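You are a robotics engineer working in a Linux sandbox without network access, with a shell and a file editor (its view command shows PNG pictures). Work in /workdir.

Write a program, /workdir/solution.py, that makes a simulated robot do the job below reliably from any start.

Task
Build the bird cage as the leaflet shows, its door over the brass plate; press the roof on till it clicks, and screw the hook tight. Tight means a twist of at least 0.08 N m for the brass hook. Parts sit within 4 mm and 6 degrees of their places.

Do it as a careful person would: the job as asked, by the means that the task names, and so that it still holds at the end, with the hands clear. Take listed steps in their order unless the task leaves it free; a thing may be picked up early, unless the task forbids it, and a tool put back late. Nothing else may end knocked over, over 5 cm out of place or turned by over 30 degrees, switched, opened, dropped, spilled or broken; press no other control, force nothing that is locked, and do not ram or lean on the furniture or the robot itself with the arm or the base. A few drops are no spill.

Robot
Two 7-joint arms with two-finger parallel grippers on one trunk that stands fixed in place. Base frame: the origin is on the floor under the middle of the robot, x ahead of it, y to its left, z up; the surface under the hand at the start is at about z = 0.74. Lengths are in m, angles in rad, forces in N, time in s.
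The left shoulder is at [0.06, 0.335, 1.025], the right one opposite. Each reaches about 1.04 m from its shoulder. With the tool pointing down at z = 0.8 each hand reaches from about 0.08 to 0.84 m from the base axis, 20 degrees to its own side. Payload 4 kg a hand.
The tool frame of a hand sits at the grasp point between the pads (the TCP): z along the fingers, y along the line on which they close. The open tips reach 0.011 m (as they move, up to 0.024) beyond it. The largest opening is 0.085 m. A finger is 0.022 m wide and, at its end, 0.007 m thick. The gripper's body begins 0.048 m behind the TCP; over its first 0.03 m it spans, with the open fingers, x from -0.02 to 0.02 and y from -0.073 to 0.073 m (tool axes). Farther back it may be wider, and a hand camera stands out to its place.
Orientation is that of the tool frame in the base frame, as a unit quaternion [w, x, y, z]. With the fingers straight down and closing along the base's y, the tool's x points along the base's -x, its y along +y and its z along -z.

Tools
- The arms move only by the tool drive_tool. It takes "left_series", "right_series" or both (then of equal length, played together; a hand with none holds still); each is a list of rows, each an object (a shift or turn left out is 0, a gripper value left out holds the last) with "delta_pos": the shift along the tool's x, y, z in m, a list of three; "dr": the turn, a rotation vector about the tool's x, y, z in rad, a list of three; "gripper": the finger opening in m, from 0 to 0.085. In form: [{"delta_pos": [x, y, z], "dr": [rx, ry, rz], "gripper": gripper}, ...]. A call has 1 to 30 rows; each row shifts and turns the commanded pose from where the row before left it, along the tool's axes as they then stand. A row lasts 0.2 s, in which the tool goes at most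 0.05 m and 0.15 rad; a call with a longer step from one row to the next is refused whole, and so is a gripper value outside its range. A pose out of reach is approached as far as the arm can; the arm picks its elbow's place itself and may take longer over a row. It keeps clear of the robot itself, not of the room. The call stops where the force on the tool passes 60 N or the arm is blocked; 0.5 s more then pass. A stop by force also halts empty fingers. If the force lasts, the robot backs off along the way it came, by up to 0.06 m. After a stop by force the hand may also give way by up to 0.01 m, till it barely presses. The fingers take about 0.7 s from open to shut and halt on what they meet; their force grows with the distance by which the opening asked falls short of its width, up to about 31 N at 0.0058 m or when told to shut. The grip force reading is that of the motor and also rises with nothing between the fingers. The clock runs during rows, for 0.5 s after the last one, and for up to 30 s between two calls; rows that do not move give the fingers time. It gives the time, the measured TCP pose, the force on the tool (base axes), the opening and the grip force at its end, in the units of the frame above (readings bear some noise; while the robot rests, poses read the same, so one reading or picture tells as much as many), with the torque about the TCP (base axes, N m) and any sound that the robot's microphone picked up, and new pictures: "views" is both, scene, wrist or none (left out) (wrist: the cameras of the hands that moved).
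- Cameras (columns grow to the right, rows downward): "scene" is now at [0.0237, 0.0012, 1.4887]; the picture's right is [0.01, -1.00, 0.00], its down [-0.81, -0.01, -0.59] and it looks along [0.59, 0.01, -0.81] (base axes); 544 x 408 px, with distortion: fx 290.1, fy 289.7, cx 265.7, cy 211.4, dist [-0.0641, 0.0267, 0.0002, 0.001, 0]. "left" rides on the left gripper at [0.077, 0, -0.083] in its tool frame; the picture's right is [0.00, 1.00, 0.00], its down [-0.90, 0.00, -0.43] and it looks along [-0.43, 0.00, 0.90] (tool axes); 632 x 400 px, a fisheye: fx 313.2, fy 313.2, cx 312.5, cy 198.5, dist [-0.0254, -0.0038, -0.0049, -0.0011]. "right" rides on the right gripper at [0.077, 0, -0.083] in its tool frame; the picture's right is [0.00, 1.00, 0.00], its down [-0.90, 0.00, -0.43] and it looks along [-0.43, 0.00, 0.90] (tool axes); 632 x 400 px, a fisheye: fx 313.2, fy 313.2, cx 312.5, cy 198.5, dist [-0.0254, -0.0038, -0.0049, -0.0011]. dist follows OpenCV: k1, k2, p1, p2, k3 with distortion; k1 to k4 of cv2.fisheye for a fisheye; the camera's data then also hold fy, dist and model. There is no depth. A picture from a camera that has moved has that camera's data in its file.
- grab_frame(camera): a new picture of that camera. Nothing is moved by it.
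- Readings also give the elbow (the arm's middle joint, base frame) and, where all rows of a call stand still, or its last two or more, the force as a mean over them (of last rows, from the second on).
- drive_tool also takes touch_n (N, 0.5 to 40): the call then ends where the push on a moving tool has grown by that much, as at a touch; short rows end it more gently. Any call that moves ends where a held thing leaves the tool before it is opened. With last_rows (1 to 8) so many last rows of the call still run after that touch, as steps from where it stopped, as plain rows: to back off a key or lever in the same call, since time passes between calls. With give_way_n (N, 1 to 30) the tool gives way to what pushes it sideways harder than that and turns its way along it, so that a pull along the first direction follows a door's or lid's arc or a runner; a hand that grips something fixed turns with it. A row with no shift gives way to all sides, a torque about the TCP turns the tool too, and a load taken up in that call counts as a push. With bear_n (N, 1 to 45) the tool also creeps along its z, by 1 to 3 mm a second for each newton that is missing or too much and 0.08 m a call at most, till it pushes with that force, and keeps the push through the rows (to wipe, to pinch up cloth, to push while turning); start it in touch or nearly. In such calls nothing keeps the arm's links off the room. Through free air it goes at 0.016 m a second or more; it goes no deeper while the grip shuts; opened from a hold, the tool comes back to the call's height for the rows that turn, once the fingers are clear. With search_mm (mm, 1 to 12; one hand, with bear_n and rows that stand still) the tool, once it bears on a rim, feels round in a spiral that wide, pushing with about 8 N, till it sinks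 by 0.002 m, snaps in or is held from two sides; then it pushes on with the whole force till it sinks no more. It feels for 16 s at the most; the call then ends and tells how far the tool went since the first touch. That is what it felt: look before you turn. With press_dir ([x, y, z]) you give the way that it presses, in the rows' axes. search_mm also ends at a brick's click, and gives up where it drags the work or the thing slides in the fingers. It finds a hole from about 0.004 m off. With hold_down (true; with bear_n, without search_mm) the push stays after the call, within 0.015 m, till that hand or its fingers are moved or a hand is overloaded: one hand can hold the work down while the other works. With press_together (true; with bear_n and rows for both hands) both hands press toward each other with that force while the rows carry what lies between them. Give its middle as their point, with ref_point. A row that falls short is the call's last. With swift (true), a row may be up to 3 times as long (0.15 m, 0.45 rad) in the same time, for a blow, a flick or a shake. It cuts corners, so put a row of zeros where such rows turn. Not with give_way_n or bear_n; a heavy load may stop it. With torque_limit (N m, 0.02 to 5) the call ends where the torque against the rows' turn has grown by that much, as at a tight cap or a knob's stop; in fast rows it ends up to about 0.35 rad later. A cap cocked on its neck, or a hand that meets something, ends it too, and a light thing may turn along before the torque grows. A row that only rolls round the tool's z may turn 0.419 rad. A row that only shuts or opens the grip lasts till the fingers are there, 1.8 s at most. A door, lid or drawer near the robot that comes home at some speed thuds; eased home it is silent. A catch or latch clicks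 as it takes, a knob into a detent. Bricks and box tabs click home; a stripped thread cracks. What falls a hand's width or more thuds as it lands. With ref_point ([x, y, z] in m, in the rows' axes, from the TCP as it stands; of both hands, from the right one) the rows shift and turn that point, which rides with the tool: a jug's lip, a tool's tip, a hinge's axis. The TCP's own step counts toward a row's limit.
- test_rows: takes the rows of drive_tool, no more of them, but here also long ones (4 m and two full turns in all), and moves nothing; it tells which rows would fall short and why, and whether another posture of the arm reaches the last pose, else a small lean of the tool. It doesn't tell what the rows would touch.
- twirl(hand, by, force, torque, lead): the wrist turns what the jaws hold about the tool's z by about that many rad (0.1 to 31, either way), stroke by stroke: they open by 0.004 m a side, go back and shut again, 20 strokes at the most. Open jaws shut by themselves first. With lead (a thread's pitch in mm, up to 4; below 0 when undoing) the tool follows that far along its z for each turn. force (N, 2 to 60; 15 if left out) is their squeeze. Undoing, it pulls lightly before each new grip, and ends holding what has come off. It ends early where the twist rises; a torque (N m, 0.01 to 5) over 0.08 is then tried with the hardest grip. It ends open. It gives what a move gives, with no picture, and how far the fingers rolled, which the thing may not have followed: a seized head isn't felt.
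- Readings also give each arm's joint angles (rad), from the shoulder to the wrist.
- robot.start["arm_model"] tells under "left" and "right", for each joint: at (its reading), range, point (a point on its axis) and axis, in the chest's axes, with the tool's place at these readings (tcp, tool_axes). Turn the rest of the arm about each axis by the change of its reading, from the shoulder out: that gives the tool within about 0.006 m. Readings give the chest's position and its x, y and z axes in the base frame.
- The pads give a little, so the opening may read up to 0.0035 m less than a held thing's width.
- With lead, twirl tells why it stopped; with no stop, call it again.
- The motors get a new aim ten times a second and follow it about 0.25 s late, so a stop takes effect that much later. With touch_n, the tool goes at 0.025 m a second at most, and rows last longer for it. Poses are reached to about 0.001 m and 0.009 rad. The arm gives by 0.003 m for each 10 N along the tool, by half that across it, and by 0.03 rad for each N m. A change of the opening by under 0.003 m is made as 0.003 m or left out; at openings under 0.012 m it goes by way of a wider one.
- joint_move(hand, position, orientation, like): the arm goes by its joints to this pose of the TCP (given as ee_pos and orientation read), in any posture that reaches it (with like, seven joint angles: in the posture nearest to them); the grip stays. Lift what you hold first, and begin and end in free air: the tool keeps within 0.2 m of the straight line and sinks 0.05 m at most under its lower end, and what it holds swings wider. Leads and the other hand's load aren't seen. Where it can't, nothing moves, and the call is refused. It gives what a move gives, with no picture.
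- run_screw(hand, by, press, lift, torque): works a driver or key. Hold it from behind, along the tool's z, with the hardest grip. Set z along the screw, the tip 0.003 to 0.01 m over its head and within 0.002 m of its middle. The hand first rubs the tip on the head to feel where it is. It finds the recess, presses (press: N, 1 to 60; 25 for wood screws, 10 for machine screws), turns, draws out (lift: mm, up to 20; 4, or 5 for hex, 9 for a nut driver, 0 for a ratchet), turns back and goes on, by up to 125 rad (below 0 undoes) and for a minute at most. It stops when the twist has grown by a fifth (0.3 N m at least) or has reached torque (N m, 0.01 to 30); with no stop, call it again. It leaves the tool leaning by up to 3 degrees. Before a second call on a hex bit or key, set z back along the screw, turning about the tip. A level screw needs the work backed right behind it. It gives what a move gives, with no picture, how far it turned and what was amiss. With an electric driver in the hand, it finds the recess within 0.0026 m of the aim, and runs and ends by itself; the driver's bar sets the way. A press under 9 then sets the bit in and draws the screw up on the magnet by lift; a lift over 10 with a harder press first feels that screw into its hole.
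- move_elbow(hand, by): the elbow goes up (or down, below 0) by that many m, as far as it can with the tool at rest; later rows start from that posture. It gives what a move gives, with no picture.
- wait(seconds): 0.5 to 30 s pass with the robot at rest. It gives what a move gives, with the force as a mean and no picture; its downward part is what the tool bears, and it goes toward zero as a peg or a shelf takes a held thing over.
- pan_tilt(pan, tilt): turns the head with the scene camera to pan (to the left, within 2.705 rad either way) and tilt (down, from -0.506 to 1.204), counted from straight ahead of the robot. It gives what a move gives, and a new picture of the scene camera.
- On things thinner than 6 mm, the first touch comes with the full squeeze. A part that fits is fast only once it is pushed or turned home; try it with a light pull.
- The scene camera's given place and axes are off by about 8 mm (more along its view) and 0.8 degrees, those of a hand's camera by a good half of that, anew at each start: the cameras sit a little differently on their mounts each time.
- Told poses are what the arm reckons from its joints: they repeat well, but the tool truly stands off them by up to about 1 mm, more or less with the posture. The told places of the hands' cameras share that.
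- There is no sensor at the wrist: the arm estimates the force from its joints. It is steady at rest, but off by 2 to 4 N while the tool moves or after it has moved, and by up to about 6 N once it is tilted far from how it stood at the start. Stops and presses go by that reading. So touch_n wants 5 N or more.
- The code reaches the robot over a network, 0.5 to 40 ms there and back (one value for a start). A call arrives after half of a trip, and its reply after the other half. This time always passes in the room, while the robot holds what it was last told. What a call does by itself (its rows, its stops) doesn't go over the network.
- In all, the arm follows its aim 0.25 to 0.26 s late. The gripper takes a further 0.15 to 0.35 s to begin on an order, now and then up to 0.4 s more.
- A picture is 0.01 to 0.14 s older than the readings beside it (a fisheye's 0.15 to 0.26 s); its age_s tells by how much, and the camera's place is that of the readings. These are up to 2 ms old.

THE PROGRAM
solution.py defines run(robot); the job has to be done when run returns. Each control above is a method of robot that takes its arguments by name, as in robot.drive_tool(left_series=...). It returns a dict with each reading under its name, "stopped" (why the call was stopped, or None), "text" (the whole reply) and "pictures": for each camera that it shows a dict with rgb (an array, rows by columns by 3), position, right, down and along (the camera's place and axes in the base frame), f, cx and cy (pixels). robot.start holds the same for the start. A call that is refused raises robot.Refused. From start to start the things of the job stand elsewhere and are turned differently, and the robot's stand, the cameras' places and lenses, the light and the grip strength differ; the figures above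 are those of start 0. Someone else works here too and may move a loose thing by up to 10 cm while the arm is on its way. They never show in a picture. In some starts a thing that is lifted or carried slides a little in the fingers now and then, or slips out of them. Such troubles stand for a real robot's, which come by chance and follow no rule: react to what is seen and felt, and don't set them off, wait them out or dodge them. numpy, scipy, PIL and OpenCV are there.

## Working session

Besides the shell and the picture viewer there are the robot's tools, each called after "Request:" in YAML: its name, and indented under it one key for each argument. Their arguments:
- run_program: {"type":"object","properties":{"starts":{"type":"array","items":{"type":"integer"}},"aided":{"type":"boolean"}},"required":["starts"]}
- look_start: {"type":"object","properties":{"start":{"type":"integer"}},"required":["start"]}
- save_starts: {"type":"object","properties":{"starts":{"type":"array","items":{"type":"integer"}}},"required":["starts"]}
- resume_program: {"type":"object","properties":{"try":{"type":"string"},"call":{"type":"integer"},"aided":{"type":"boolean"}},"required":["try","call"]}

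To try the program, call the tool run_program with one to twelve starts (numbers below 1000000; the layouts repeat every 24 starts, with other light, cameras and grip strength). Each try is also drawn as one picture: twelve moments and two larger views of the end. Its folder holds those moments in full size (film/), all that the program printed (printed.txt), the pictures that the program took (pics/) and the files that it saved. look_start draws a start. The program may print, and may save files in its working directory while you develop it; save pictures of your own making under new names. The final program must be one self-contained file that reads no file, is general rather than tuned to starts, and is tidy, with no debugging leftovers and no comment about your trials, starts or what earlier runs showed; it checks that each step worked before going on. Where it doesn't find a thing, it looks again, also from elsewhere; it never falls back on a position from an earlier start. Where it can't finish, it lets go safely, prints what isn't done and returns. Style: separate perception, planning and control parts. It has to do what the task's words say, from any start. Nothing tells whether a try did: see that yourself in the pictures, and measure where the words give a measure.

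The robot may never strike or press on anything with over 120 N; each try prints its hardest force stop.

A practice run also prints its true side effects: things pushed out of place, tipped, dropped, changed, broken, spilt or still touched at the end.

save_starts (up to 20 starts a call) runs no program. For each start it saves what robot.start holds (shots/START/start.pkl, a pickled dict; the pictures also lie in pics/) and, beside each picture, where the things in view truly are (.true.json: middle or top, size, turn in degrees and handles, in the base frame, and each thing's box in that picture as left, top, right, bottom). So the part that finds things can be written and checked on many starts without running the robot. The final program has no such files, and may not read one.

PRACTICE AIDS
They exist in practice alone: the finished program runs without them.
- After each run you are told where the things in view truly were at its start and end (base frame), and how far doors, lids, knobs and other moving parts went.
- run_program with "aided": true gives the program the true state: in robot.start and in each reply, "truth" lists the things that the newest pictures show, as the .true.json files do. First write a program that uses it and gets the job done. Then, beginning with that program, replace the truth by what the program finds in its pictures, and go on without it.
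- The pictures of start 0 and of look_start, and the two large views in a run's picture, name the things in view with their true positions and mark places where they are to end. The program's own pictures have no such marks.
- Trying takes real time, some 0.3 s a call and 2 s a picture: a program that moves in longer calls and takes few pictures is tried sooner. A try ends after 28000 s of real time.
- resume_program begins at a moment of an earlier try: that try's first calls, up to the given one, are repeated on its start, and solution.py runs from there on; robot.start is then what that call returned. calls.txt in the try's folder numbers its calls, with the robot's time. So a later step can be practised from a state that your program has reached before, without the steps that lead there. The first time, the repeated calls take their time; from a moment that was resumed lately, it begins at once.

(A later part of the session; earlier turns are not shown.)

```bash
cd /workdir && cat src/20_vision.py src/25_search.py
```

```text
# ======================================================================================
# Perception: pictures, and the fitting of shapes to their edges
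# ======================================================================================

# The hand camera as told, in the tool frame.
MOUNT = shift(0.0772, 0, -0.0832) @ turn("y", -25.45) @ turn("z", 90)


def spread(*mm_and_degrees):
    """How far a pose may be off, along and about its own x, y and z; 0 holds it fixed."""
    return np.array(mm_and_degrees, float) * [MM, MM, MM, DEG, DEG, DEG]


ARM_ERROR = spread(0.7, 0.7, 0.7, 0.12, 0.12, 0.12)
MOUNT_ERROR = spread(3.5, 3.5, 6.5, 0.4, 0.4, 0.4)


class Thing:
    """A shape at a pose; the pose is None while it is unknown."""

    def __init__(self, name, shape, pose=None):
        self.name, self.shape, self.pose = name, shape, pose


class Group(Thing):
    """Things that are fitted as one body, about a pose of its own."""

    def __init__(self, members, pose):
        self.members = {member: inverse(pose) @ member.pose for member in members}
        solids = [solid._replace(pose=place @ solid.pose)
                  for member, place in self.members.items() for solid in member.shape.solids]
        super().__init__(members[0].name, Shape(solids, members[0].shape.spacing), pose)

    def commit(self):
        for member, place in self.members.items():
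            member.pose = self.pose @ place


class Camera:
    """What is learnt about one camera: its mounting error and its colour cast."""

    def __init__(self, name):
        self.name = name
        self.pose = np.eye(4)
        self.grey = None


class Picture:
    """One picture. Its pose is the error of the arm that carried the camera."""

    def __init__(self, data, camera, opening=None):
        self.data, self.camera = data, camera
        self.rgb = data["rgb"].astype(np.float32)
        u, _, vt = np.linalg.svd(np.array([data["right"], data["down"], data["along"]]).T)
        self.told = shift(*data["position"])
        self.told[:3, :3] = u @ vt
        self.pose = np.eye(4)
        self.pads = None if opening is None else hand_shape(round(opening, 4))
        self.grey = None

    @property
    def carrier(self):
        return self.told @ self.pose

    @property
    def tool(self):
        return self.carrier @ inverse(MOUNT)

    @property
    def view(self):
        return self.carrier @ self.camera.pose

    def project(self, points):
        """Pixel positions of points, and which of them lie in the picture."""
        x, y, z = np.moveaxis(apply(inverse(self.view), points), -1, 0)
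        data, k = self.data, self.data["dist"]
        radius = np.hypot(x, y) + 1e-12
        angle = np.arctan2(radius, z)
        if data["model"] == "fisheye":
            a2 = np.minimum(angle, 1.2) ** 2
            scale = angle * (1 + a2 * (k[0] + a2 * (k[1] + a2 * (k[2] + a2 * k[3])))) / radius
            u, v = x * scale, y * scale
        else:
            a, b = x / np.maximum(z, 1e-3), y / np.maximum(z, 1e-3)
            r2 = a * a + b * b
            scale = 1 + r2 * (k[0] + r2 * (k[1] + r2 * k[4]))
            u = a * scale + 2 * k[2] * a * b + k[3] * (r2 + 2 * a * a)
            v = b * scale + 2 * k[3] * a * b + k[2] * (r2 + 2 * b * b)
        pixels = np.stack([data["f"] * u + data["cx"], data["fy"] * v + data["cy"]], -1)
        height, width = self.rgb.shape[:2]
        inside = (angle < 1.02) & (pixels > 3).all(-1) & (pixels < (width - 4, height - 4)).all(-1)
        return pixels, inside

    def sample(self, pixels):
        pixels = np.clip(pixels, -10, 2000).astype(np.float32)
        return cv2.remap(self.rgb, pixels, None, cv2.INTER_CUBIC, borderMode=cv2.BORDER_REPLICATE)

    def tones(self, colours):
        """Colours in the terms of MATERIALS."""
        if self.grey is None:
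            self.grey = self._table_grey()
        return raw_tones(colours) - self.grey

    def _table_grey(self):
        x, y = np.meshgrid(np.arange(0.44, 1.0, 0.006), np.arange(-0.58, 0.54, 0.006))
        pixels, inside = self.project(np.dstack([x, y, np.full_like(x, TABLE_Z)]))
        tones = raw_tones(self.sample(pixels))[inside]
        grey = np.array([4.4, -0.15, 0.08], np.float32) if self.camera.grey is None else self.camera.grey
        for width in (0.3, 0.2, 0.12, 0.1):
            alike = abs(tones[:, 1:] - grey[1:]).max(1) < width
            if alike.sum() > 300:
                grey = np.median(tones[alike], 0)
        self.camera.grey = grey
        return grey


def raw_tones(colours):
    r, g, b = np.moveaxis(np.log(np.maximum(colours, 0) + 6), -1, 0)
    return np.stack([0.3 * r + 0.55 * g + 0.15 * b, r - b, g - r], -1)


def likeness(tones, colours):
    """0 to 1: how well tones agree with rows of COLOURS. In shadow, colours say less."""
    off = (tones - colours[..., :3]) / colours[..., 3:]
    shade = np.maximum(-off[..., 0], 0)
    return np.exp(-0.5 * ((off[..., 0] + 0.6 * shade) ** 2 + (off[..., 1:] ** 2).sum(-1) / (1 + 0.7 * shade ** 2)))


def first_hits(things, eye, rays):
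    """Depth, material and face normal of what each ray meets first."""
    depth = np.full(len(rays), 10.0)
    material = np.full(len(rays), MATERIAL["unknown"])
    normal = np.zeros((len(rays), 3))
    for thing in things:
        shape = thing.shape
        start, ways = apply(inverse(thing.pose), eye), rays @ thing.pose[:3, :3] + 1e-12
        a, b = (shape.low - start) / ways, (shape.high - start) / ways
        entry = np.maximum(np.minimum(a, b).max(1), 0)
        near = np.flatnonzero((entry < np.maximum(a, b).min(1)) & (entry < depth))
        if len(near):
            distance, solid, face = shape.cast(start, ways[near])
            hit = distance < depth[near]
            depth[near[hit]] = distance[hit]
            material[near[hit]] = shape.materials[solid[hit]]
            normal[near[hit]] = face[hit] @ thing.pose[:3, :3].T
    return depth, material, normal


class Trace:
    """The edges of one thing that one picture should show, and the evidence across each."""
    STEP = 0.5

    def __init__(self, picture, thing, scenery, reach):
        self.picture, self.thing = picture, thing
        self._select(scenery)
        if len(self.points):
            self._scan(reach)

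    def _select(self, scenery):
        picture, pose = self.picture, self.thing.pose
        eye = picture.view[:3, 3]
        local, tangent = self.thing.shape.edges(apply(inverse(pose), eye))
        points, tangent = apply(pose, local), tangent @ pose[:3, :3].T
        across = np.cross(unit(points - eye), tangent)
        keep = picture.project(points)[1] & (np.linalg.norm(across, axis=1) > 0.25)
        local, points, tangent, across = local[keep], points[keep], tangent[keep], unit(across[keep])
        distance = np.linalg.norm(points - eye, axis=1)
        steps = np.array([-1.8, -0.15, 0.15, 1.8])[:, None, None] / picture.data["f"]
        rays = unit(unit(points - eye) + steps * across).reshape(-1, 3)
        depth, material, normal = (a.reshape(4, len(points), *a.shape[1:]) for a in first_hits(scenery, eye, rays))

        def same_face(i, j):
            return (material[i] == material[j]) & (np.linalg.norm(abs(normal[i]) - abs(normal[j]), axis=1) < 0.3)

        keep = abs(depth[1:3].min(0) - distance) < 1.5 * MM
        keep &= same_face(0, 1) & same_face(2, 3) & ~same_face(1, 2)
        keep &= (material != MATERIAL["hand"]).all(0) & (depth.min(0) > distance - 12 * MM)
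        self.points, self.sides = local[keep], material[1:3, keep]
        self.tangent, self.across = tangent[keep], across[keep]

    def _scan(self, reach):
        picture, points = self.picture, apply(self.thing.pose, self.points)
        self.pixels = picture.project(points)[0]
        along = unit(picture.project(points + 1e-4 * self.tangent)[0] - self.pixels)
        self.normal = along[:, ::-1] * (1, -1)
        side = picture.project(points + 1e-4 * self.across)[0] - self.pixels
        self.normal *= np.sign((self.normal * side).sum(1))[:, None]
        offsets = np.arange(-reach - 2, reach + 2.01, self.STEP)
        lines = self.pixels[:, None] + offsets[:, None] * self.normal[:, None]
        colours = np.mean([picture.sample(lines + k * along[:, None]) for k in (-2, -1, 0, 1, 2)], 0)
        self.offsets = offsets[4:-4]
        slope = np.linalg.norm(colours[:, 2:] - colours[:, :-2], axis=2)
        before, slope, after = slope[:, 2:-4], slope[:, 3:-3], slope[:, 4:-2]
        peak = (slope >= before) & (slope > after)
        self.places = self.offsets + self.STEP * peak * (after - before) / (2 * (2 * slope - before - after) + 1e-6)
        tones = picture.tones(colours)
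        plausible = [0.12 + likeness(tones[:, part], COLOURS[materials][:, None]) ** 0.5
                     for part, materials in zip((slice(1, -7), slice(7, -1)), self.sides)]
        contrast = (slope / (0.14 * colours[:, 4:-4].mean(2) + 6)) ** 2
        self.evidence = peak * contrast / (1 + contrast) * plausible[0] * plausible[1]

    def linearise(self):
        """Where each edge lies across its scan line now, and how that changes as it moves."""
        points = apply(self.thing.pose, self.points)
        moved = points + 1e-5 * np.vstack([np.zeros(3), np.eye(3)])[:, None]
        offsets = ((self.picture.project(moved)[0] - self.pixels) * self.normal).sum(2)
        return points, offsets[0], (offsets[1:] - offsets[0]).T / 1e-5


class Fit:
    """Adjusts the poses of things, cameras and pictures till the shapes' edges meet those seen.

    free maps each of them to its spread; targets are the things whose edges are used.
    """
    NOISE = 1.0     # pixels; more than one edge point's error, as neighbours err alike

    def __init__(self, pictures, targets, scenery, free, fingers=False):
        self.pictures, self.targets, self.free, self.fingers = pictures, targets, free, fingers
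        self.scenery = [t for t in scenery if t not in targets and t.pose is not None] + targets
        self.prior = {item: item.pose for item in free}
        self.scale = np.concatenate(list(free.values()))
        self.state = np.zeros(len(self.scale))
        self.traces, self.found = [], []
        self.information = np.eye(len(self.scale))

    def _set(self, state):
        self.state = state
        for item, six in zip(self.free, (state * self.scale).reshape(-1, 6)):
            item.pose = self.prior[item] @ twist(six)

    def _trace(self, reach):
        self.traces = []
        for picture in self.pictures:
            hand = [] if picture.pads is None else [Thing("pads", picture.pads, picture.tool)]
            for thing in self.targets + (hand if self.fingers else []):
                trace = Trace(picture, thing, self.scenery + hand, reach)
                if len(trace.points):
                    self.traces.append(trace)

    def _linearise(self):
        offsets, rows = [], []
        for trace in self.traces:
            picture, riding = trace.picture, trace.thing not in self.targets
            if riding:
                trace.thing.pose = picture.tool
            points, offset, gradient = trace.linearise()
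            movers = {trace.thing: (trace.thing.pose, 1), picture.camera: (picture.view, -1)}
            if not riding:
                movers[picture] = (picture.carrier, -1)
            block = np.zeros((len(points), len(self.free), 6))
            for index, item in enumerate(self.free):
                if item in movers:
                    pose, sign = movers[item]
                    axes = (pose @ inverse(item.pose) @ self.prior[item])[:3, :3]
                    block[:, index] = sign * np.c_[gradient @ axes, np.cross(points - pose[:3, 3], gradient) @ axes]
            offsets.append(offset)
            rows.append(block.reshape(len(points), -1) * self.scale)
        return np.concatenate(offsets), np.vstack(rows)

    def search(self, reach=14):
        """Draws many poses from the spreads and narrows down on those with most evidence."""
        self._trace(reach)
        if not self.traces:
            return self
        offsets, rows = self._linearise()
        evidence = np.vstack([trace.evidence for trace in self.traces])
        some = slice(None, None, len(rows) // 400 + 1)
        offsets, rows, evidence = offsets[some], rows[some], evidence[some]
        chance = np.random.default_rng(0)
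        draws = self.state + 1.2 * chance.standard_normal((3000, len(self.state))) * (self.scale > 0)
        draws[0] = self.state
        for blur in (reach / 5, reach / 7, reach / 10, 1.0, 0.7):
            smooth = gaussian_filter1d(evidence, blur / Trace.STEP, axis=1, mode="constant")
            smooth = np.log(0.15 + smooth * 2.5 * blur / Trace.STEP)
            smooth = np.pad(smooth - smooth.mean(1, keepdims=True), ((0, 0), (1, 1)))
            bins = np.rint((offsets + (draws - self.state) @ rows.T + reach) / Trace.STEP).astype(int) + 1
            score = smooth[np.arange(len(rows)), np.clip(bins, 0, smooth.shape[1] - 1)].sum(1)
            best = draws[np.argsort(2 * (draws ** 2).sum(1) - score)[:40]]
            steps = best[chance.integers(40, size=1500)] - best[chance.integers(40, size=1500)]
            draws = np.vstack([best, best[chance.integers(40, size=1500)] + steps * chance.random((1500, 1))])
        self._set(best[0])
        return self

    def refine(self, widths=(2.0, 1.5, 1.0)):
        """Least squares on the nearest good edges, taken from ever narrower bands."""
        for band in (widths, (0.8, 0.7, 0.6)):
            self._trace(math.ceil(3 * band[0]))
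            if not self.traces:
                break
            evidence = np.vstack([trace.evidence for trace in self.traces])
            places = np.vstack([trace.places for trace in self.traces])
            for width in np.repeat(band, 2):
                offsets, rows = self._linearise()
                misses = places - offsets[:, None]
                weights = evidence * np.exp(-0.5 * (misses / width) ** 2)
                best = np.arange(len(rows)), weights.argmax(1)
                miss, weight = misses[best], weights[best] / self.NOISE ** 2
                self.information = rows.T @ (rows * weight[:, None]) + np.eye(len(self.state))
                self._set(self.state + np.linalg.solve(self.information, rows.T @ (weight * miss) - self.state))
            hits = (abs(miss) < 1.0) & (evidence[best] > 0.2)
            self.found = np.split(hits, np.cumsum([len(trace.points) for trace in self.traces])[:-1])
        return self

    def support(self, thing, picture=None):
        """The share of a thing's edges against other materials that was found where it should be."""
        hits = [found[trace.sides[0] != trace.sides[1]] for trace, found in zip(self.traces, self.found)
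                if trace.thing is thing and picture in (None, trace.picture)]
        hits = np.concatenate(hits + [np.zeros(5, bool)])
        return hits.mean()

    def best_support(self, thing):
        return max(self.support(thing, picture) for picture in self.pictures)


# ======================================================================================
# Perception: searching the whole table by colour
# ======================================================================================

class Chart:
    """Views from above, at any height, of how well the pictures' colours suit each material."""
    CELL = 0.003
    LEVEL = 0.008
    X, Y = np.meshgrid(np.arange(0.25, 1.06, CELL), np.arange(-0.76, 0.74, CELL), indexing="ij")
    RIM = 55        # cells around the part of the table that is searched

    def __init__(self, pictures, known):
        self.odds = {picture: self._odds(picture) * self._clear(picture, known) for picture in pictures}
        self.layers = {}

    @staticmethod
    def _odds(picture):
        """Log odds at each pixel: of each material against the bare table, and of the table against the rest."""
        tones = picture.tones(cv2.GaussianBlur(picture.rgb, (0, 0), 0.6))
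        likely = np.array([likeness(tones, colour) for colour in COLOURS]) + 0.1
        table = likely[MATERIAL["table"]]
        odds = likely / np.maximum(table, 0.35)
        odds[[MATERIAL["table"], MATERIAL["hollow"]]] = table / np.maximum(table, likely[MATERIAL["china"]].clip(0.35))
        return np.log(odds).astype(np.float32)

    @staticmethod
    def _clear(picture, known):
        """1 where a pixel shows the table or what stands on it, 0 where it shows the hand or a known thing."""
        a, b = (angles.ravel() for angles in np.meshgrid(np.arange(-1.1, 1.1, 0.02), np.arange(-0.7, 0.7, 0.02)))
        rays = np.c_[np.sin(a) * np.cos(b), np.sin(b), np.cos(a) * np.cos(b)] @ picture.view[:3, :3].T
        eye = picture.view[:3, 3]
        blocks = [Thing("hand", picture.pads, picture.tool)] + [thing for thing in known if thing.shape is not TABLE]
        clear = np.ones(picture.rgb.shape[:2], np.float32)
        for pixel in picture.project(eye + rays[first_hits(blocks, eye, rays)[0] < 2])[0]:
            cv2.circle(clear, np.rint(pixel).astype(int).tolist(), 8, 0, -1)
        return clear

    def layer(self, material, level):
        if (material, level) not in self.layers:
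            points = np.dstack([self.X, self.Y, np.full_like(self.X, TABLE_Z + level * self.LEVEL)])
            total, weights = 0, 0.3
            for picture, odds in self.odds.items():
                if (picture, level) not in self.layers:
                    pixels, inside = picture.project(points)
                    weight = inside * unit(picture.view[:3, 3] - points)[..., 2] ** 4
                    self.layers[picture, level] = np.clip(pixels, -10, 2000).astype(np.float32), weight.astype(np.float32)
                pixels, weight = self.layers[picture, level]
                total = total + weight * cv2.remap(odds[material], pixels, None, cv2.INTER_LINEAR)
                weights = weights + weight
            layer = total / weights
            self.layers[material, level] = (layer + cv2.dilate(layer, np.ones((3, 3)))) / 2
        return self.layers[material, level]

    def _template(self, shape):
        """Points on a shape's top and on the table around it, about as many of each kind."""
        x, y = np.meshgrid(*(np.arange(shape.low[i] - 0.013, shape.high[i] + 0.014, 2 * MM) for i in (0, 1)))
        eye = np.array([0, 0, 9.0])
        rays = unit(np.c_[x.ravel(), y.ravel(), np.zeros(x.size)] - eye)
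        depth, material, _ = first_hits([Thing("sought", shape, np.eye(4))], eye, rays)
        bare = material == MATERIAL["unknown"]
        points = eye + rays * np.where(bare, 9 / -rays[:, 2], depth)[:, None]
        material[bare] = MATERIAL["table"]
        near, far = (cv2.dilate((~bare).reshape(x.shape).astype(np.uint8), np.ones((k, k))).ravel() for k in (5, 15))
        kinds = np.c_[material, np.rint(points[:, 2] / self.LEVEL).astype(int)]
        usable = ~bare | (far > near)
        chance, chosen = np.random.default_rng(0), []
        for kind in np.unique(kinds[usable], axis=0):
            members = np.flatnonzero(usable & (kinds == kind).all(1))
            chosen += list(chance.choice(members, min(int(2 * math.sqrt(len(members))), 80, len(members)), replace=False))
        return points[chosen, :2], kinds[chosen]

    def places(self, shape, yaws):
        """Yields the upright poses at which the colours suit the shape, the best first."""
        points, kinds = self._template(shape)
        rim, (rows, columns) = self.RIM, self.X.shape
        scores = np.zeros((len(yaws), rows - 2 * rim, columns - 2 * rim), np.float32)
        for score, yaw in zip(scores, yaws):
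            cells = np.rint(points @ turn("z", yaw)[:2, :2].T / self.CELL).astype(int).clip(-rim, rim) + rim
            for (i, j), kind in zip(cells, kinds):
                score += self.layer(*kind)[i:i + score.shape[0], j:j + score.shape[1]]
        x, y = self.X[rim:-rim, rim:-rim], self.Y[rim:-rim, rim:-rim]
        while scores.max() > 0:
            k, i, j = np.unravel_index(scores.argmax(), scores.shape)
            yield upright(x[i, j], y[i, j], TABLE_Z, yaws[k])
            alike = abs((np.array(yaws) - yaws[k] + 180) % 360 - 180) < 10
            scores[alike[:, None, None] & (np.hypot(x - x[i, j], y - y[i, j]) < 0.016)] = -np.inf
```

```bash
cd /workdir && cat src/30_scene.py src/40_reach.py src/50_plans.py
```

```text
# ======================================================================================
# Perception: the things on the table
# ======================================================================================

ROUGH = spread(7, 7, 0, 0, 0, 4)
FINE = spread(2, 2, 0, 0, 0, 1.2)
LOOSE = spread(1.5, 1.5, 1.5, 1.2, 1.2, 1.2)        # more play than this marks a way in which a part can slip
POOR_FIT, GOOD_FIT, SURE_FIT = 0.25, 0.4, 0.6      # shares of a thing's edges that are found

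# The yaws at which each shape is sought, counted from its last one.
YAWS = {FRAME: range(-44, 45, 4), PAN: range(-45, 45, 5), ROOF: range(-44, 45, 4), RACK: range(-180, 180, 4),
        PERCH_HOLDER: range(-90, 90, 5), DOOR_HOLDER: range(-180, 180, 6), CUP: [0]}


def arm_errors(pictures):
    return {picture: ARM_ERROR for picture in pictures}


class Scene:
    """All things of the job, as last seen."""

    def __init__(self):
        self.frame = Thing("cage frame", FRAME)
        self.pan = Thing("floor pan", PAN)
        self.rack = Thing("grille rack", RACK)
        self.front = Thing("front grille", FRONT_GRILLE)
        self.sides = [Thing(f"{which} side grille", SIDE_GRILLE) for which in ("first", "second")]
        self.back = Thing("back grille", BACK_GRILLE)
        self.cups = [Thing(f"{which} seed cup", CUP) for which in ("first", "second")]
        self.perch = Thing("perch", PERCH)
        self.perch_holder = Thing("perch holder", PERCH_HOLDER)
        self.door = Thing("sliding door", DOOR)
        self.door_holder = Thing("door holder", DOOR_HOLDER)
        self.roof = Thing("roof", ROOF)
        self.hook = Thing("hook", HOOK)
        self.table = Thing("table", TABLE, np.eye(4))
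        grilles = [self.front, *self.sides, self.back]
        self.things = [self.frame, self.pan, self.roof, self.rack, *grilles, self.perch_holder, self.perch,
                       self.door_holder, self.door, self.hook, *self.cups]
        # The parts that each holder has in it, with their places and how far they may be off those.
        self.holders = {
            self.frame: {},
            self.rack: {grille: shift(0, slot, SHELF) for grille, slot in zip(grilles, SLOTS)},
            self.perch_holder: {self.perch: shift(z=0.032)},
            self.door_holder: {self.door: shift(-0.025, 0, SHELF), self.hook: shift(0.045, 0, SHELF) @ turn("z", 90)}}
        self.slack = {self.frame: spread(1, 1, 0, 0, 0, 1), self.rack: spread(4, 0.6, 0, 1.2, 0, 0.3),
                      self.perch_holder: spread(4, 0.7, 0, 0, 0, 0.5), self.door_holder: spread(2, 1, 0, 1.5, 0, 2)}

    def company(self, thing):
        """The thing with its holder and all else that is in that holder, the holder first."""
        for holder, parts in self.holders.items():
            if thing is holder or thing in parts:
                return [holder, *parts]
        return [thing]

    def take_out(self, part):
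        """Notes that a part has left its holder. Returns that holder and the part's place in it."""
        holder = self.company(part)[0]
        return None if holder is part else (holder, self.holders[holder].pop(part))

    def put_in(self, part, holder, place):
        self.holders[holder][part] = place

    def scenery(self, without=()):
        return [thing for thing in self.things + [self.table] if thing not in without and thing.pose is not None]

    def adjust(self, members, pictures, play, enough=GOOD_FIT):
        """Refits things that stand together. Returns whether they were seen there."""
        group = Group(members, members[0].pose)
        fit = Fit(pictures, [group], self.scenery(members), {group: play, **arm_errors(pictures)}).search().refine()
        seen = fit.best_support(group) > enough
        if seen:
            group.commit()
        return seen

    def relocate(self, thing, pictures, play):
        """Refits a thing; one in a holder with that holder first. Returns whether it was seen."""
        holder, *parts = self.company(thing)
        if not parts:
            return self.adjust([thing], pictures, play)
        if not self.adjust([holder] + parts, pictures, play, POOR_FIT):
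            return False
        seen = {part: self.adjust([part], pictures, self.slack[holder]) for part in parts}
        return seen.get(thing, any(seen.values()))

    def find(self, thing, pictures):
        """Searches the table for a thing, with all that it holds. Returns whether it was found."""
        places = {thing: np.eye(4), **self.holders.get(thing, {})}
        group = Group([Thing(member.name, member.shape, place) for member, place in places.items()], np.eye(4))
        yaws = np.add(YAWS[thing.shape], 0 if thing.pose is None else yaw_of(thing.pose))
        scenery = self.scenery(places)
        best, found = SURE_FIT, None
        for group.pose in itertools.islice(Chart(pictures, scenery).places(group.shape, yaws), 5):
            near = sorted(pictures, key=lambda picture: np.linalg.norm((picture.view - group.pose)[:2, 3]))[:2]
            fit = Fit(near, [group], scenery, {group: ROUGH, **arm_errors(near)}).search().refine()
            if fit.best_support(group) > best:
                best, found = fit.best_support(group), group.pose
        if found is not None:
            for member, place in places.items():
                member.pose = found @ place
        return found is not None

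    def take_stock(self, pictures):
        """Finds everything anew. Returns the things that are not seen."""
        missing = []
        for thing in self.things:
            if thing is self.company(thing)[0] and (thing.shape not in YAWS or not self.find(thing, pictures)):
                missing += self.company(thing)
        return missing

    def face_plate(self, pictures):
        """Turns the frame's pose so that its brass plate lies where the most brass is seen."""
        def brass(pose, picture):
            pixels, inside = picture.project(apply(pose, PLATE))
            return np.mean(inside * likeness(picture.tones(picture.sample(pixels[None]))[0], COLOURS[MATERIAL["brass"]]))

        self.frame.pose = max((self.frame.pose @ turn("z", yaw) for yaw in QUARTERS),
                              key=lambda pose: sum(brass(pose, picture) ** 2 for picture in pictures))

    @staticmethod
    def calibrate_on_pads(pictures):
        """Fits the hand cameras' mounting errors to the finger pads."""
        for camera in {picture.camera: None for picture in pictures}:
            own = [picture for picture in pictures if picture.camera is camera]
            camera.pose = np.eye(4)
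            Fit(own, [], [], {camera: MOUNT_ERROR}, fingers=True).search(40).search(24).search(10).refine()

    def calibrate_on_frame(self, pictures):
        """Fits the mounting errors to the pads and the frame at once. Returns whether all pictures agree."""
        Fit(pictures, [self.frame], self.scenery(), {self.frame: ROUGH}).search().refine()
        free = {self.frame: ROUGH, **{picture.camera: MOUNT_ERROR for picture in pictures}, **arm_errors(pictures)}
        fit = Fit(pictures, [self.frame], self.scenery(), free, fingers=True).refine((3, 2, 1.5)).refine()
        return all(fit.support(self.frame, picture) > GOOD_FIT for picture in pictures)

    def refit_cage(self, pictures, hands):
        """Refits the frame, which may slide, and moves its parts along. Returns whether it was seen."""
        cage = Group(self.company(self.frame), self.frame.pose)
        free = {self.frame: FINE, **arm_errors(pictures)}
        seen = Fit(pictures, [self.frame], self.scenery() + hands, free).search().refine().best_support(self.frame)
        if seen > POOR_FIT:
            cage.pose = self.frame.pose
        cage.commit()
        return seen > POOR_FIT

    def sight(self, part, pivot, play, pictures, hands, receivers=None):
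        """Fits a part that may have moved about pivot. Returns whether it was seen.

        With receivers (the parts that it goes into, with their play) it is fitted against the cage.
        """
        held = Group([part], pivot)
        cage = {} if receivers is None else {self.frame: 0 * FINE, **receivers}
        best, found = GOOD_FIT, None
        for widening, reach in ((1, 14), (2.5, 24), (5, 40)):
            held.pose = pivot
            free = {held: play * np.where(play > LOOSE, widening, 1), **arm_errors(pictures), **cage}
            fit = Fit(pictures, [held, *cage], self.scenery([part]) + hands, free).search(reach).refine()
            if fit.best_support(held) > best:
                best, found = fit.best_support(held), held.pose
            if best > SURE_FIT:
                break
        if found is not None:
            held.pose = found
            held.commit()
        return found is not None


# ======================================================================================
# Planning: what the arms can reach
# ======================================================================================

SIGN = {"left": 1, "right": -1}
UPPER_ARM, FOREARM, WRIST = 0.4208, 0.3144, 0.3095
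WRIST_LIMITS = np.array([3.054, 2.042, 3.054])
SWIVELS = np.arange(-40, 51, 10) * DEG      # of the elbow about the shoulder-wrist line, from straight up
TOO_HARD = 30.0
TRAVEL_Z = 1.03

Posture = namedtuple("Posture", "strain joints elbow")


def shoulder(side):
    return np.array([0.06, 0.335 * SIGN[side], 1.025])


def wrist_of(poses):
    return poses[..., :3, 3] - WRIST * poses[..., :3, 2]


def posture(side, poses):
    """The easiest way to hold the arm through a path: its strain, first joints and elbows."""
    poses = np.reshape(poses, (-1, 4, 4))
    line = wrist_of(poses) - shoulder(side)
    span = np.linalg.norm(line, axis=1, keepdims=True)
    if span.max() > UPPER_ARM + FOREARM - 0.003 or span.min() < 0.255:
        return Posture(np.inf, None, None)
    line = line / span
    above = unit(UP - line * line[:, 2:])
    outward = np.cross(above, line) * SIGN[side]
    along = (UPPER_ARM ** 2 - FOREARM ** 2 + span ** 2) / (2 * span)
    swivel = SWIVELS[:, None, None]
    upper = along * line + np.sqrt(UPPER_ARM ** 2 - along ** 2) * (np.cos(swivel) * above + np.sin(swivel) * outward)
    fore = unit(span * line - upper)
    hinge = unit(np.cross(upper, fore))
    hand = np.stack([np.cross(hinge, fore), hinge, fore], -2) @ (poses[:, :3, :3] * (-1, -1, 1))
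    wrists = np.array([np.stack([np.arctan2(flip * hand[..., 1, 2], flip * hand[..., 0, 2]),
                                 flip * np.arccos(np.clip(hand[..., 2, 2], -1, 1)),
                                 np.arctan2(flip * hand[..., 2, 1], -flip * hand[..., 2, 0])], -1)
                       for flip in (1, -1)])
    elbows = shoulder(side) + upper
    margin = (WRIST_LIMITS - abs(np.unwrap(wrists, axis=2))).min((2, 3))
    strain = ((SWIVELS / 0.7) ** 2 + (wrists[..., 0] ** 2).max(2) / 4
              + (np.maximum(0.45 - margin, 0) / 0.12) ** 2 + np.where(margin < 0.08, np.inf, 0)
              + (np.maximum(0.3 - abs(wrists[..., 1]).min(2), 0) / 0.12) ** 2
              + (np.maximum(abs(elbows[..., 1]).max(1) - 0.48, 0) / 0.03) ** 2
              + (max(span.max() - 0.70, 0) / 0.012) ** 2 + (max(0.30 - span.min(), 0) / 0.02) ** 2)
    flip, best = np.unravel_index(strain.argmin(), strain.shape)
    joints = np.r_[shoulder_joints(unit(upper[best, 0]), fore[best, 0], line[0]), wrists[flip, best, 0]]
    joints[::2] *= SIGN[side] * np.array([-1, 1, 1, 1])
    return Posture(strain[flip, best], joints, elbows[best])


def shoulder_joints(upper, fore, heading):
    lean = 1 if upper[:2] @ heading[:2] >= 0 else -1
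    first, second = math.atan2(lean * upper[1], lean * upper[0]), lean * math.acos(upper[2])
    x, y, z = fore @ (turn("z", first / DEG) @ turn("y", second / DEG))[:3, :3]
    return first, second, math.atan2(y, x), math.acos(z)


def line_path(start, end, step=0.04, angle=7.0, long_way=False):
    """Poses along a straight way, without its start. The long way turns the other way round."""
    six = untwist(inverse(start) @ end)
    degrees = np.linalg.norm(six[3:]) / DEG
    if long_way:
        six[3:] *= 1 - 360 / degrees
        degrees = 360 - degrees
    count = max(1, math.ceil(np.linalg.norm(six[:3]) / step), math.ceil(degrees / angle))
    shares = np.arange(1, count + 1)[:, None] / count
    steps = np.tile(np.eye(4), (count, 1, 1))
    steps[:, :3, 3], steps[:, :3, :3] = shares * six[:3], Rotation.from_rotvec(shares * six[3:]).as_matrix()
    return list(start @ steps)


def drawn_in(side, pose):
    """The pose, moved level toward the shoulder till it is within easy reach."""
    line = wrist_of(pose) - shoulder(side)
    allowed = math.sqrt(max(0.712 ** 2 - line[2] ** 2, 0))
    return shift(*line[:2] * (min(allowed / np.linalg.norm(line[:2]), 1) - 1)) @ pose


def lofted(side, pose):
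    """The pose, lifted clear of all that stands on the table."""
    return drawn_in(side, raised(pose, max(TRAVEL_Z - pose[2, 3], 0)))


def viewpoint(target, azimuth, elevation, distance, roll=0):
    """The tool pose whose camera looks at target along a heading, tipped down by elevation."""
    camera = (shift(*target) @ turn("z", azimuth) @ turn("y", 90 + elevation)
              @ turn("z", roll - 90) @ shift(z=-distance))
    return camera @ inverse(MOUNT)


# ======================================================================================
# Planning: grips, transfers, views and the way of the rack
# ======================================================================================

CARRY_Z = TABLE_Z + PIN_TOP + 16 * MM   # a carried part's underside passes this high
UNSEAT = 0.05                           # a part is free of its holder this far up
BACK_OFF = 0.04                         # the last stretch to a grip runs along the fingers

# width: of the part between the pads; opening: of the fingers on their way to it;
# poses: tool poses in the part's frame, each with its cost; turns: yaws at which the part looks the same.
Grips = namedtuple("Grips", "width opening poses turns")
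Transfer = namedtuple("Transfer", "cost grip start_turn goal_turn long_way joints")


def pinch(x, y, z, width, yaw=0, lean=0, camera=1):
    """A tool pose from above with the middle of its fingertips at (x, y, z).

    It closes across the direction yaw; lean tips the wrist toward that direction,
    and camera tells whether the camera rides on that side (1) or on the other (-1).
    """
    return (shift(x * MM, y * MM, z * MM) @ turn("z", yaw) @ turn("y", lean) @ turn("z", 90 - 90 * camera)
            @ turn("x", 180) @ shift(z=-fingertip(width)))


def dip(lean):
    """How far a leaning fingertip's corner lies under its middle, in mm."""
    return 11 * abs(math.sin(lean * DEG))


def rail_grip(x, lean, camera):
    """A tool pose that holds a grille's top rail flat between the pads."""
    return pinch(x, 0, 142, 0.006, 0, lean, camera) @ shift(z=0.017)


PAN_GRIPS = Grips(0.003, 0.03, [(pinch(x, -68.5, 11, 0.003, 0, 0, camera), (x / 40) ** 2)
                                for x in (-20, 0, 20) for camera in (1, -1)], QUARTERS)
GRILLE_GRIPS = Grips(0.006, 0.03, [(rail_grip(x, lean, camera), (x / 25) ** 2 + (lean / 30) ** 2)
                                   for x in (-30, -15, 0, 15, 30) for lean in range(-50, 51, 5)
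                                   for camera in (1, -1) if camera * lean < 25], (0,))
CUP_GRIPS = Grips(0.037, 0.06, [(pinch(-5 * math.sin(lean * DEG), 0, 13.5 + dip(lean), 0.037, 0, lean, camera),
                                 (lean / 40) ** 2)
                                for lean in (35, 45, 55) for camera in (1, -1)], range(0, 360, 10))
PERCH_GRIPS = Grips(0.012, 0.035, [(pinch(x, 0, dip(lean) - 10, 0.012, 0, lean, camera),
                                    (x / 25) ** 2 + (lean / 20) ** 2)
                                   for x in (-30, -15, 0, 15, 30) for lean in (-15, 0, 15)
                                   for camera in (1, -1)], (0, 180))
DOOR_GRIPS = Grips(0.014, 0.032, [(pinch(0, -4 - 11 * math.cos(lean * DEG), 55, 0.014, -90, lean, camera),
                                   ((lean - 25) / 15) ** 2 + 6 * (camera < 0))
                                  for lean in range(10, 41, 5) for camera in (1, -1)], (0,))
ROOF_GRIPS = Grips(0.0275, 0.06, [(pinch(0, 0, 38, 0.0275, yaw, lean, camera) @ shift(z=-dip(lean) * MM),
                                  (lean / 10) ** 2)
                                 for yaw in (0, 45) for lean in (0, 10, 20) for camera in (1, -1)], QUARTERS)
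HOOK_GRIPS = Grips(0.026, 0.04, [(pinch(0, 0, 3, 0.026), 0)], (0, 180))


class Clutter:
    """The things that a hand has to keep clear of."""

    def __init__(self, things):
        self.points = np.vstack([apply(t.pose, t.shape.cloud) for t in things if t.pose is not None])

    def clearance(self, shape, poses, limit=0.03):
        return min(shape.distance(apply(inverse(pose), self.points), limit) for pose in poses)

    def crowding(self, poses, opening):
        """A cost that grows as a hand at these poses comes near to anything."""
        room = self.clearance(hand_shape(opening), poses, 0.012)
        return ((0.012 - room) / 0.003) ** 2 if room > 1.5 * MM else np.inf


def at_height(pose, z):
    return raised(pose, z - pose[2, 3])


def carry_height(shape, goal):
    return max(CARRY_Z - shape.low[2], goal[2, 3] + 0.022)


def way_out(side, part_pose, grip, height):
    """Tool poses from a grip up to the carrying height: straight up first, then drawn in if need be."""
    low = part_pose @ grip
    high = at_height(part_pose, height) @ grip
    return [low, raised(low, min(UNSEAT, high[2, 3] - low[2, 3])), drawn_in(side, high)]


def way_in(goal, grip, height):
    return [at_height(goal, height) @ grip, goal @ grip]


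def stop_cost(side, clutter, way, opening):
    """How hard a way to or from a grip is on the arm, and how near to things it takes the hand."""
    low = min(way, key=lambda pose: pose[2, 3])
    strain = posture(side, way + [low @ shift(z=-BACK_OFF)]).strain
    if strain > TOO_HARD:
        return np.inf
    return strain + clutter.crowding([raised(low, z) for z in (0.008, 0.04, 0.08, 0.12)], opening)


def plan_transfer(side, part, goal, grips, things):
    """The easiest grip and way to take a part to its goal, or None."""
    clutter = Clutter([thing for thing in things if thing is not part])
    origin, height = levelled(part.pose), carry_height(part.shape, goal)
    options = []
    for grip, cost in grips.poses:
        ends = [(stop_cost(side, clutter, way_in(goal @ turn("z", yaw), grip, height), grips.width + 0.008), yaw)
                for yaw in grips.turns]
        if min(ends)[0] < TOO_HARD:
            starts = [(stop_cost(side, clutter, way_out(side, origin @ turn("z", yaw), grip, height),
                                 grips.opening), yaw) for yaw in grips.turns]
            options += [Transfer(cost + a + b, grip, turn("z", first), turn("z", last), False, None)
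                        for a, first in starts for b, last in ends if a + b < TOO_HARD]
    plans = []
    for option in sorted(options, key=lambda option: option.cost)[:60]:
        low, free, high = way_out(side, origin @ option.start_turn, option.grip, height)
        over, end = way_in(goal @ option.goal_turn, option.grip, height)
        rise = [pose @ inverse(option.grip) for pose in line_path(free, high, 0.03)]
        if np.linalg.norm(high[:2, 3] - low[:2, 3]) > MM and clutter.clearance(part.shape, rise) < 6 * MM:
            continue
        for long_way in (False, True)[:1 + (gap(high, over)[1] > 60)]:
            way = [lofted(side, low), low, free, high] + line_path(high, over, 0.08, 15, long_way) + [end]
            strain, joints, _ = posture(side, way)
            if strain < TOO_HARD:
                plans.append(option._replace(cost=option.cost + strain + len(way) / 20,
                                             long_way=long_way, joints=joints))
    return min(plans, key=lambda plan: plan.cost, default=None)


def grille_seat(frame, facing):
    """Where a grille stands whose y axis points into the cage, facing that many degrees from its back."""
    return frame @ turn("z", facing - 90) @ shift(0, -GROOVE, SILL)


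def drag_stops(start, heading, distance, yaw):
    """The rack's poses as it is turned on the spot, drawn straight and turned again.

    Its handle is the front grille, which would slide in its slot if pushed sideways.
    """
    turned = upright(*start[:3, 3], heading)
    drawn = turned @ shift(y=-distance)
    return [start, turned, drawn, upright(*drawn[:3, 3], yaw)]


def plan_handle_grip(side, stops, handle):
    """The best grip on the handle for taking the rack through its stops, and the joints to begin with."""
    places = [pose @ handle for a, b in zip(stops, stops[1:]) for pose in [a] + line_path(a, b, 0.03, 10)]
    options = []
    for lean, camera in itertools.product((-20, 0, 20), (1, -1)):
        grip = rail_grip(0, lean, camera)
        way = [place @ grip for place in places]
        strain, joints, _ = posture(side, [lofted(side, way[0])] + way + [lofted(side, way[-1])])
        options.append((strain + (lean / 20) ** 2, grip, joints))
    cost, grip, joints = min(options, key=lambda option: option[0])
    return (grip, joints) if cost < TOO_HARD else None


def plan_drag(side, rack, front, things, price):
    """The rack's stops on a free way to the place that price likes best, or None.

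    things are those that do not ride on the rack; price gives a cost for each of many rack poses.
    """
    yaws = yaw_of(rack.pose) + np.arange(-60, 61, 5)
    distances = np.arange(-18, 19) * 0.01
    drawn = np.array([[drag_stops(rack.pose, yaw, distance, yaw)[2] for distance in distances] for yaw in yaws])
    ends = np.tile(np.array([turn("z", yaw) for yaw in yaws]), (len(yaws), len(distances), 1, 1, 1))
    ends[..., 3] = drawn[:, :, None, :, 3]
    points = np.unique(np.round(Clutter(things).points[:, :2] / 0.008), axis=0) * 0.008
    points = points[np.linalg.norm(points - rack.pose[:2, 3], axis=1) < 0.35]
    room = np.array([abs((points - row[..., None, :2, 3]) @ row[..., :2, :2] - (0, 0.005)).max(-1).min(-1, initial=1)
                     for row in ends])
    mid_yaw, mid_distance = len(yaws) // 2, len(distances) // 2
    free = room >= min(0.117, room[mid_yaw, mid_distance, mid_yaw] - MM)
    free &= (abs(ends[..., 1, 3]) < 0.42) & (ends[..., 0, 3] > 0.56) & (ends[..., 0, 3] < 0.83)
    i, j, k = np.indices(free.shape)
    costs = price(ends) + (abs(i - mid_yaw) + abs(j - mid_distance) + abs(k - i)) / 2

    def between(a, b):
        return slice(min(a, b), max(a, b) + 1)

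    tried = 0
    for i, j, k in sorted(np.argwhere(free & (costs < 2 * TOO_HARD)).tolist(), key=lambda index: costs[tuple(index)]):
        if (free[mid_yaw, mid_distance, between(mid_yaw, i)].all() and free[i, between(mid_distance, j), i].all()
                and free[i, j, between(i, k)].all()):
            stops = drag_stops(rack.pose, yaws[i], distances[j], yaws[k])
            if plan_handle_grip(side, stops, inverse(rack.pose) @ levelled(front.pose)):
                return stops
            tried += 1
            if tried == 200:
                break
    return None


def reach_price(side, rack, seats, things):
    """Prices rack poses by how hard they make it to take grilles to their seats."""
    clutter = Clutter(things)

    def price(ends):
        total = 0
        for part, seat in seats.items():
            height = carry_height(part.shape, seat)
            lift = UNSEAT if part.shape is BACK_GRILLE else height - part.pose[2, 3]
            easiest = np.full(ends.shape[:-2], np.inf)
            for grip, cost in GRILLE_GRIPS.poses:
                cost += stop_cost(side, clutter, way_in(seat, grip, height), GRILLE_GRIPS.opening)
                if cost < TOO_HARD:
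                    wrists = ends @ np.r_[wrist_of(inverse(rack.pose) @ raised(part.pose, lift) @ grip), 1]
                    span = np.linalg.norm(wrists[..., :3] - shoulder(side), axis=-1)
                    easiest = np.minimum(easiest, cost + (np.maximum(span - 0.69, 0) / 0.008) ** 2)
            total = total + np.where(easiest < 18, easiest, np.inf)
        return total
    return price


def home_price(home):
    """Prices rack poses by how far they are from home."""
    def price(ends):
        distance = np.linalg.norm(ends[..., :2, 3] - home[:2, 3], axis=-1)
        degrees = np.arccos(np.clip(ends[..., :2, 0] @ home[:2, 0], -1, 1)) / DEG
        return (distance / 0.006) ** 2 + (degrees / 4) ** 2
    return price


def body(side, pose, elbow):
    """Balls that cover an arm: their middles and radii."""
    joints = [shoulder(side), elbow, wrist_of(pose), apply(pose, (0, 0, -0.06))]
    middles = np.vstack([np.linspace(a, b, 8) for a, b in zip(joints, joints[1:])]
                        + [apply(pose, [(0.075, 0, -0.12), (0, 0.035, -0.01), (0, -0.035, -0.01)])])
    return middles, np.r_[np.full(24, 0.058), 0.05, 0.035, 0.035]


def room_between(a, b):
    return (np.linalg.norm(a[0][:, None] - b[0], axis=2) - a[1][:, None] - b[1]).min()


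def plan_views(side, target, wish, things, other_bodies, sights=()):
    """Where a hand's camera sees target as nearly as it can from wish (azimuth, elevation, distance).

    Yields the poses of a way there and the joints to begin with, the best first.
    """
    clutter = Clutter(things)
    options = []
    for across, up, back, roll in itertools.product(range(-45, 46, 15), (-15, 0, 15), (0, 0.04, 0.08),
                                                    (0, 180, 45, -45, 135, -135)):
        view = viewpoint(target, wish[0] + across, wish[1] + up, wish[2] + back, roll)
        standoff = shift(*unit((view @ MOUNT)[:3, 3] - target) * 0.06) @ view
        way = [lofted(side, standoff), standoff, view]
        strain, joints, elbows = posture(side, way)
        cost = strain + (across / 20) ** 2 + (up / 15) ** 2 + back / 0.03 + (roll % 180 > 0)
        if cost < TOO_HARD:
            options.append((cost, way, joints, elbows[-1]))
    for _, way, joints, elbow in sorted(options, key=lambda option: option[0]):
        own = body(side, way[-1], elbow)
        if all(room_between(own, other) > 0.025 for other in other_bodies) and own[0][:, 2].min() > 0.8:
            if clutter.clearance(hand_shape(0.085), way) > 0.025:
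                yield way, joints
```

```bash
cd /workdir && cat src/60_arm.py src/70_crew.py
```

```text
# ======================================================================================
# Control: the arms
# ======================================================================================

class Trouble(Exception):
    """Something did not go as planned."""


class Rig:
    """The robot, its newest readings and a count of the clicks heard."""

    def __init__(self, robot):
        self.robot = robot
        self.readings = dict(robot.start)
        self.clicks = 0

    def call(self, control, **arguments):
        try:
            reply = getattr(self.robot, control)(**arguments)
        except self.robot.Refused as refusal:
            raise Trouble(f"the robot refused {control}: {refusal}") from refusal
        self.readings.update(reply)
        self.clicks += bool(re.search(r"heard:.*(snap|click)", reply["text"]))
        return reply


class Arm:
    """One arm and its load, whose pose it keeps up to date."""
    WIDE = 0.085

    def __init__(self, rig, side):
        self.rig, self.side = rig, side
        self.camera = Camera(side)
        self.aim = self.pose        # the pose last commanded
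        self.way_back = None        # the pose through which it leaves a tight spot
        self.load = None
        self.hold = None            # the load's pose in the tool frame
        self.load_width = None

    def reading(self, name):
        return np.array(self.rig.readings[f"{self.side}_{name}"])

    @property
    def pose(self):
        pose = shift(*self.reading("ee_pos"))
        pose[:3, :3] = Rotation.from_quat(np.roll(self.reading("orientation"), -1)).as_matrix()
        return pose

    @property
    def opening(self):
        return float(self.reading("gripper_width"))

    @property
    def push(self):
        """The force with which the tool bears down."""
        return self.reading("contact_force")[2]

    @property
    def hand(self):
        return Thing("hand", hand_shape(round(self.opening, 3)), self.pose)

    def carry(self, load):
        """Notes that the fingers hold this thing, as it is now thought to stand."""
        self.load, self.hold, self.load_width = load, inverse(self.pose) @ load.pose, self.opening

    def command(self, control, **arguments):
        reply = self.rig.call(control, **arguments)
        if "out of reach" in reply["text"]:
            reply["stopped"] = reply["stopped"] or "out of reach"
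        if reply["stopped"]:
            self.aim = self.pose
        if self.load:
            self.load.pose = self.pose @ self.hold
            if "left the tool" in reply["text"] or self.opening < self.load_width / 2:
                lost, self.load = self.load, None
                raise Trouble(f"the {lost.name} slipped out of the fingers")
        return reply

    def play(self, rows, **options):
        return self.command("drive_tool", **{f"{self.side}_series": rows}, **options)["stopped"]

    def follow(self, path, opening=None, **options):
        """Drives through the poses, one to a row. Returns why it stopped, or None."""
        steps = [untwist(inverse(a) @ b) for a, b in zip([self.aim] + path, path)]
        rows = [{"delta_pos": step[:3].tolist(), "dr": step[3:].tolist()} for step in steps]
        if opening is not None:
            rows[0]["gripper"] = float(opening)
        for first in range(0, len(rows), 30):
            self.aim = path[:first + 30][-1]
            stopped = self.play(rows[first:first + 30], **options)
            if stopped:
                return stopped
        return None

    def move(self, goal, step=0.04, angle=7.0, **options):
        return self.follow(line_path(self.aim, goal, step, angle), **options)

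    def bring(self, place, step, angle=7.0, long_way=False, **options):
        """Moves the load to this place. Returns why it stopped, or None."""
        return self.follow(line_path(self.aim, place @ inverse(self.hold), step, angle, long_way), **options)

    def sink(self, z, step, force):
        """Lowers the load to this height. Returns whether it touched something first."""
        return bool(self.move(raised(self.aim, z - self.load.pose[2, 3]), step, touch_n=force))

    def feel(self, force, width):
        """Bears down and feels round for the load to sink in, then eases off."""
        down = (-UP @ self.aim[:3, :3]).tolist()
        self.play([{}] * 5, bear_n=force, search_mm=width, press_dir=down)
        self.play([{}] * 4, bear_n=1, press_dir=down)
        self.aim = self.pose

    def travel(self, goal, joints=None):
        """Goes by the joints, so that it arrives in a chosen posture."""
        joints = posture(self.side, goal).joints if joints is None else joints
        if joints is None:
            raise Trouble(f"the {self.side} arm cannot reach its next pose")
        quaternion = np.roll(Rotation.from_matrix(goal[:3, :3]).as_quat(), 1)
        stopped = self.command("joint_move", hand=self.side, position=goal[:3, 3].tolist(),
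                               orientation=quaternion.tolist(), like=joints.tolist())["stopped"]
        self.aim = self.pose if stopped else goal
        if gap(self.pose, goal)[0] > 10 * MM:
            raise Trouble(f"the {self.side} arm was stopped on its way: {stopped}")

    def grip(self, opening):
        self.load = None
        self.play([{"gripper": float(opening)}])
        return self.opening

    def twirl(self, by, torque, lead):
        """Screws on what is between the jaws. Returns how far it turned, and whether the torque was reached."""
        reply = self.command("twirl", hand=self.side, by=by, force=15, torque=torque, lead=lead)
        self.aim = self.pose
        return abs(float(reply["fingers rolled"])), "rose to the torque" in (reply["stopped"] or "")

    def look(self):
        self.command("wait", seconds=0.5)
        reply = self.rig.call("grab_frame", camera=self.side)
        return Picture(reply["pictures"][self.side], self.camera, self.opening)


# ======================================================================================
# Control: both arms at the table
# ======================================================================================

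# Rounds of places (x, y on the hand's own side, camera's elevation and distance) from which the table is searched.
OVERVIEWS = [[(0.52, 0.28, 85, 0.40), (0.70, 0.25, 78, 0.44)],
             [(0.52, 0.13, 85, 0.42), (0.58, 0.38, 88, 0.42)],
             [(0.46, 0.22, 90, 0.38), (0.64, 0.16, 75, 0.42)]]
# Azimuth, elevation and roll of the views of the frame on which the left camera is calibrated.
FRAME_VIEWS = [(-10, 55, 180), (-75, 55, 135), (-35, 65, 0)]


class Crew:
    """The two arms and what they have seen."""

    def __init__(self, robot):
        self.rig = Rig(robot)
        self.arms = {side: Arm(self.rig, side) for side in SIGN}
        self.scene = Scene()

    def other(self, arm):
        return self.arms["left" if arm.side == "right" else "right"]

    def arm_for(self, thing):
        return self.arms["left" if thing.pose[1, 3] > self.scene.frame.pose[1, 3] else "right"]

    def clear_hands(self):
        """Lifts both hands and brings in one that stands over or beyond the railing."""
        for arm in self.arms.values():
            if abs(arm.aim[1, 3]) > 0.45:
                arm.move(at_height(shift(x=0.25 - arm.aim[0, 3]) @ arm.aim, 1.2))
                if arm.aim[2, 3] < 1.17 or arm.move(shift(y=0.36 * SIGN[arm.side] - arm.aim[1, 3]) @ arm.aim):
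                    raise Trouble(f"the {arm.side} hand cannot pass over the railing")
            elif arm.aim[2, 3] < 1.08:
                arm.move(at_height(arm.aim, 1.08))

    def rise(self, arm):
        """Takes an empty hand out of a tight spot and above all that stands on the table."""
        if arm.way_back is not None:
            arm.move(arm.way_back, 0.015)
            arm.way_back = None
        top = max(thing.pose[2, 3] + thing.shape.high[2] for thing in self.scene.scenery())
        height = np.clip(top + 0.09, TRAVEL_Z, TRAVEL_Z + 0.09)
        if arm.aim[2, 3] < TRAVEL_Z - 5 * MM:
            arm.move(lofted(arm.side, arm.aim))
        if arm.aim[2, 3] < height - 0.02:
            arm.move(drawn_in(arm.side, at_height(arm.aim, height)))

    def park(self, *arms):
        for arm in arms or sorted(self.arms.values(), key=lambda arm: arm.way_back is None):
            rest = shift(0.33, 0.38 * SIGN[arm.side], 1.14) @ turn("x", 180)
            if gap(arm.aim, rest)[0] > 0.01:
                self.rise(arm)
                arm.travel(rest)

    def take_view(self, arm, target, wish, bodies, loads):
        """Brings a hand's camera to look at target. Returns whether there is such a view."""
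        self.rise(arm)
        for way, joints in itertools.islice(plan_views(arm.side, target, wish, self.scene.things + loads, bodies), 8):
            try:
                arm.travel(way[0], joints)
            except Trouble:
                continue
            arm.way_back = way[1]
            arm.follow(line_path(way[0], way[1]) + line_path(way[1], way[2]), opening=Arm.WIDE)
            return True
        return False

    def tour(self, views):
        """Takes pictures with each hand in turn; views gives the poses for a side's sign."""
        pictures = []
        self.park()
        for arm in self.arms.values():
            arm.grip(Arm.WIDE)
            for view in views(SIGN[arm.side]):
                arm.travel(lofted(arm.side, view))
                pictures.append(arm.look())
            self.park(arm)
        return pictures

    def overviews(self):
        """Yields pictures of the table, each time with more of them."""
        pictures = []
        for spots in OVERVIEWS:
            pictures += self.tour(lambda sign: [viewpoint((x, sign * y, TABLE_Z + 0.02), 0, elevation, distance)
                                                for x, y, elevation, distance in spots])
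            yield pictures

    def survey(self):
        """Finds the frame, calibrates the hand cameras on it and finds all else."""
        scene = self.scene
        for pictures in self.overviews():
            scene.calibrate_on_pads(pictures)
            if not scene.find(scene.frame, pictures):
                continue
            middle = scene.frame.pose[:3, 3] + (0, 0, 0.08)
            views = self.tour(lambda sign: [viewpoint(middle, sign * azimuth, elevation, 0.36, sign * roll)
                                            for azimuth, elevation, roll in FRAME_VIEWS])
            scene.face_plate(pictures + views)
            if not scene.calibrate_on_frame(views):
                raise Trouble("the cameras could not be calibrated on the frame")
            if scene.take_stock(pictures):
                self.look_around(scene.things)
            return
        raise Trouble("the cage frame is not found")

    def look_around(self, wanted):
        """Finds everything anew, looking from more places till the wanted things are seen."""
        for pictures in self.overviews():
            missing = [thing.name for thing in self.scene.take_stock(pictures) if thing in wanted]
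            if not missing:
                return
        raise Trouble("not found: " + ", ".join(missing))

    def locate(self, arm, thing, play):
        if not self.scene.relocate(thing, [arm.look()], play):
            raise Trouble(f"the {thing.name} is not where it was")

    def grasp(self, arm, part, grips, grip, joints):
        """Closes the fingers on a part, looking at it twice on the way."""
        def tool():
            return levelled(part.pose) @ grip

        self.park(self.other(arm))
        self.rise(arm)
        arm.travel(lofted(arm.side, tool()), joints)
        arm.grip(grips.opening)
        self.locate(arm, part, ROUGH)
        arm.move(raised(tool() @ shift(z=-BACK_OFF), 0.01))
        self.locate(arm, part, FINE)
        arm.way_back = tool() @ shift(z=-BACK_OFF)
        if arm.move(arm.way_back) or arm.move(tool(), 0.005, touch_n=9):
            raise Trouble(f"the hand met something on its way to the {part.name}")
        if abs(arm.grip(0) - grips.width) > min(2.5 * MM, grips.width / 2):
            arm.grip(grips.opening)
            raise Trouble(f"the fingers did not close on the {part.name}")
        part.pose = levelled(part.pose)
        arm.way_back = None
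        arm.carry(part)

    @staticmethod
    def let_go(arm, opening):
        arm.grip(opening)
        arm.move(arm.aim @ shift(z=-BACK_OFF), 0.01)
```

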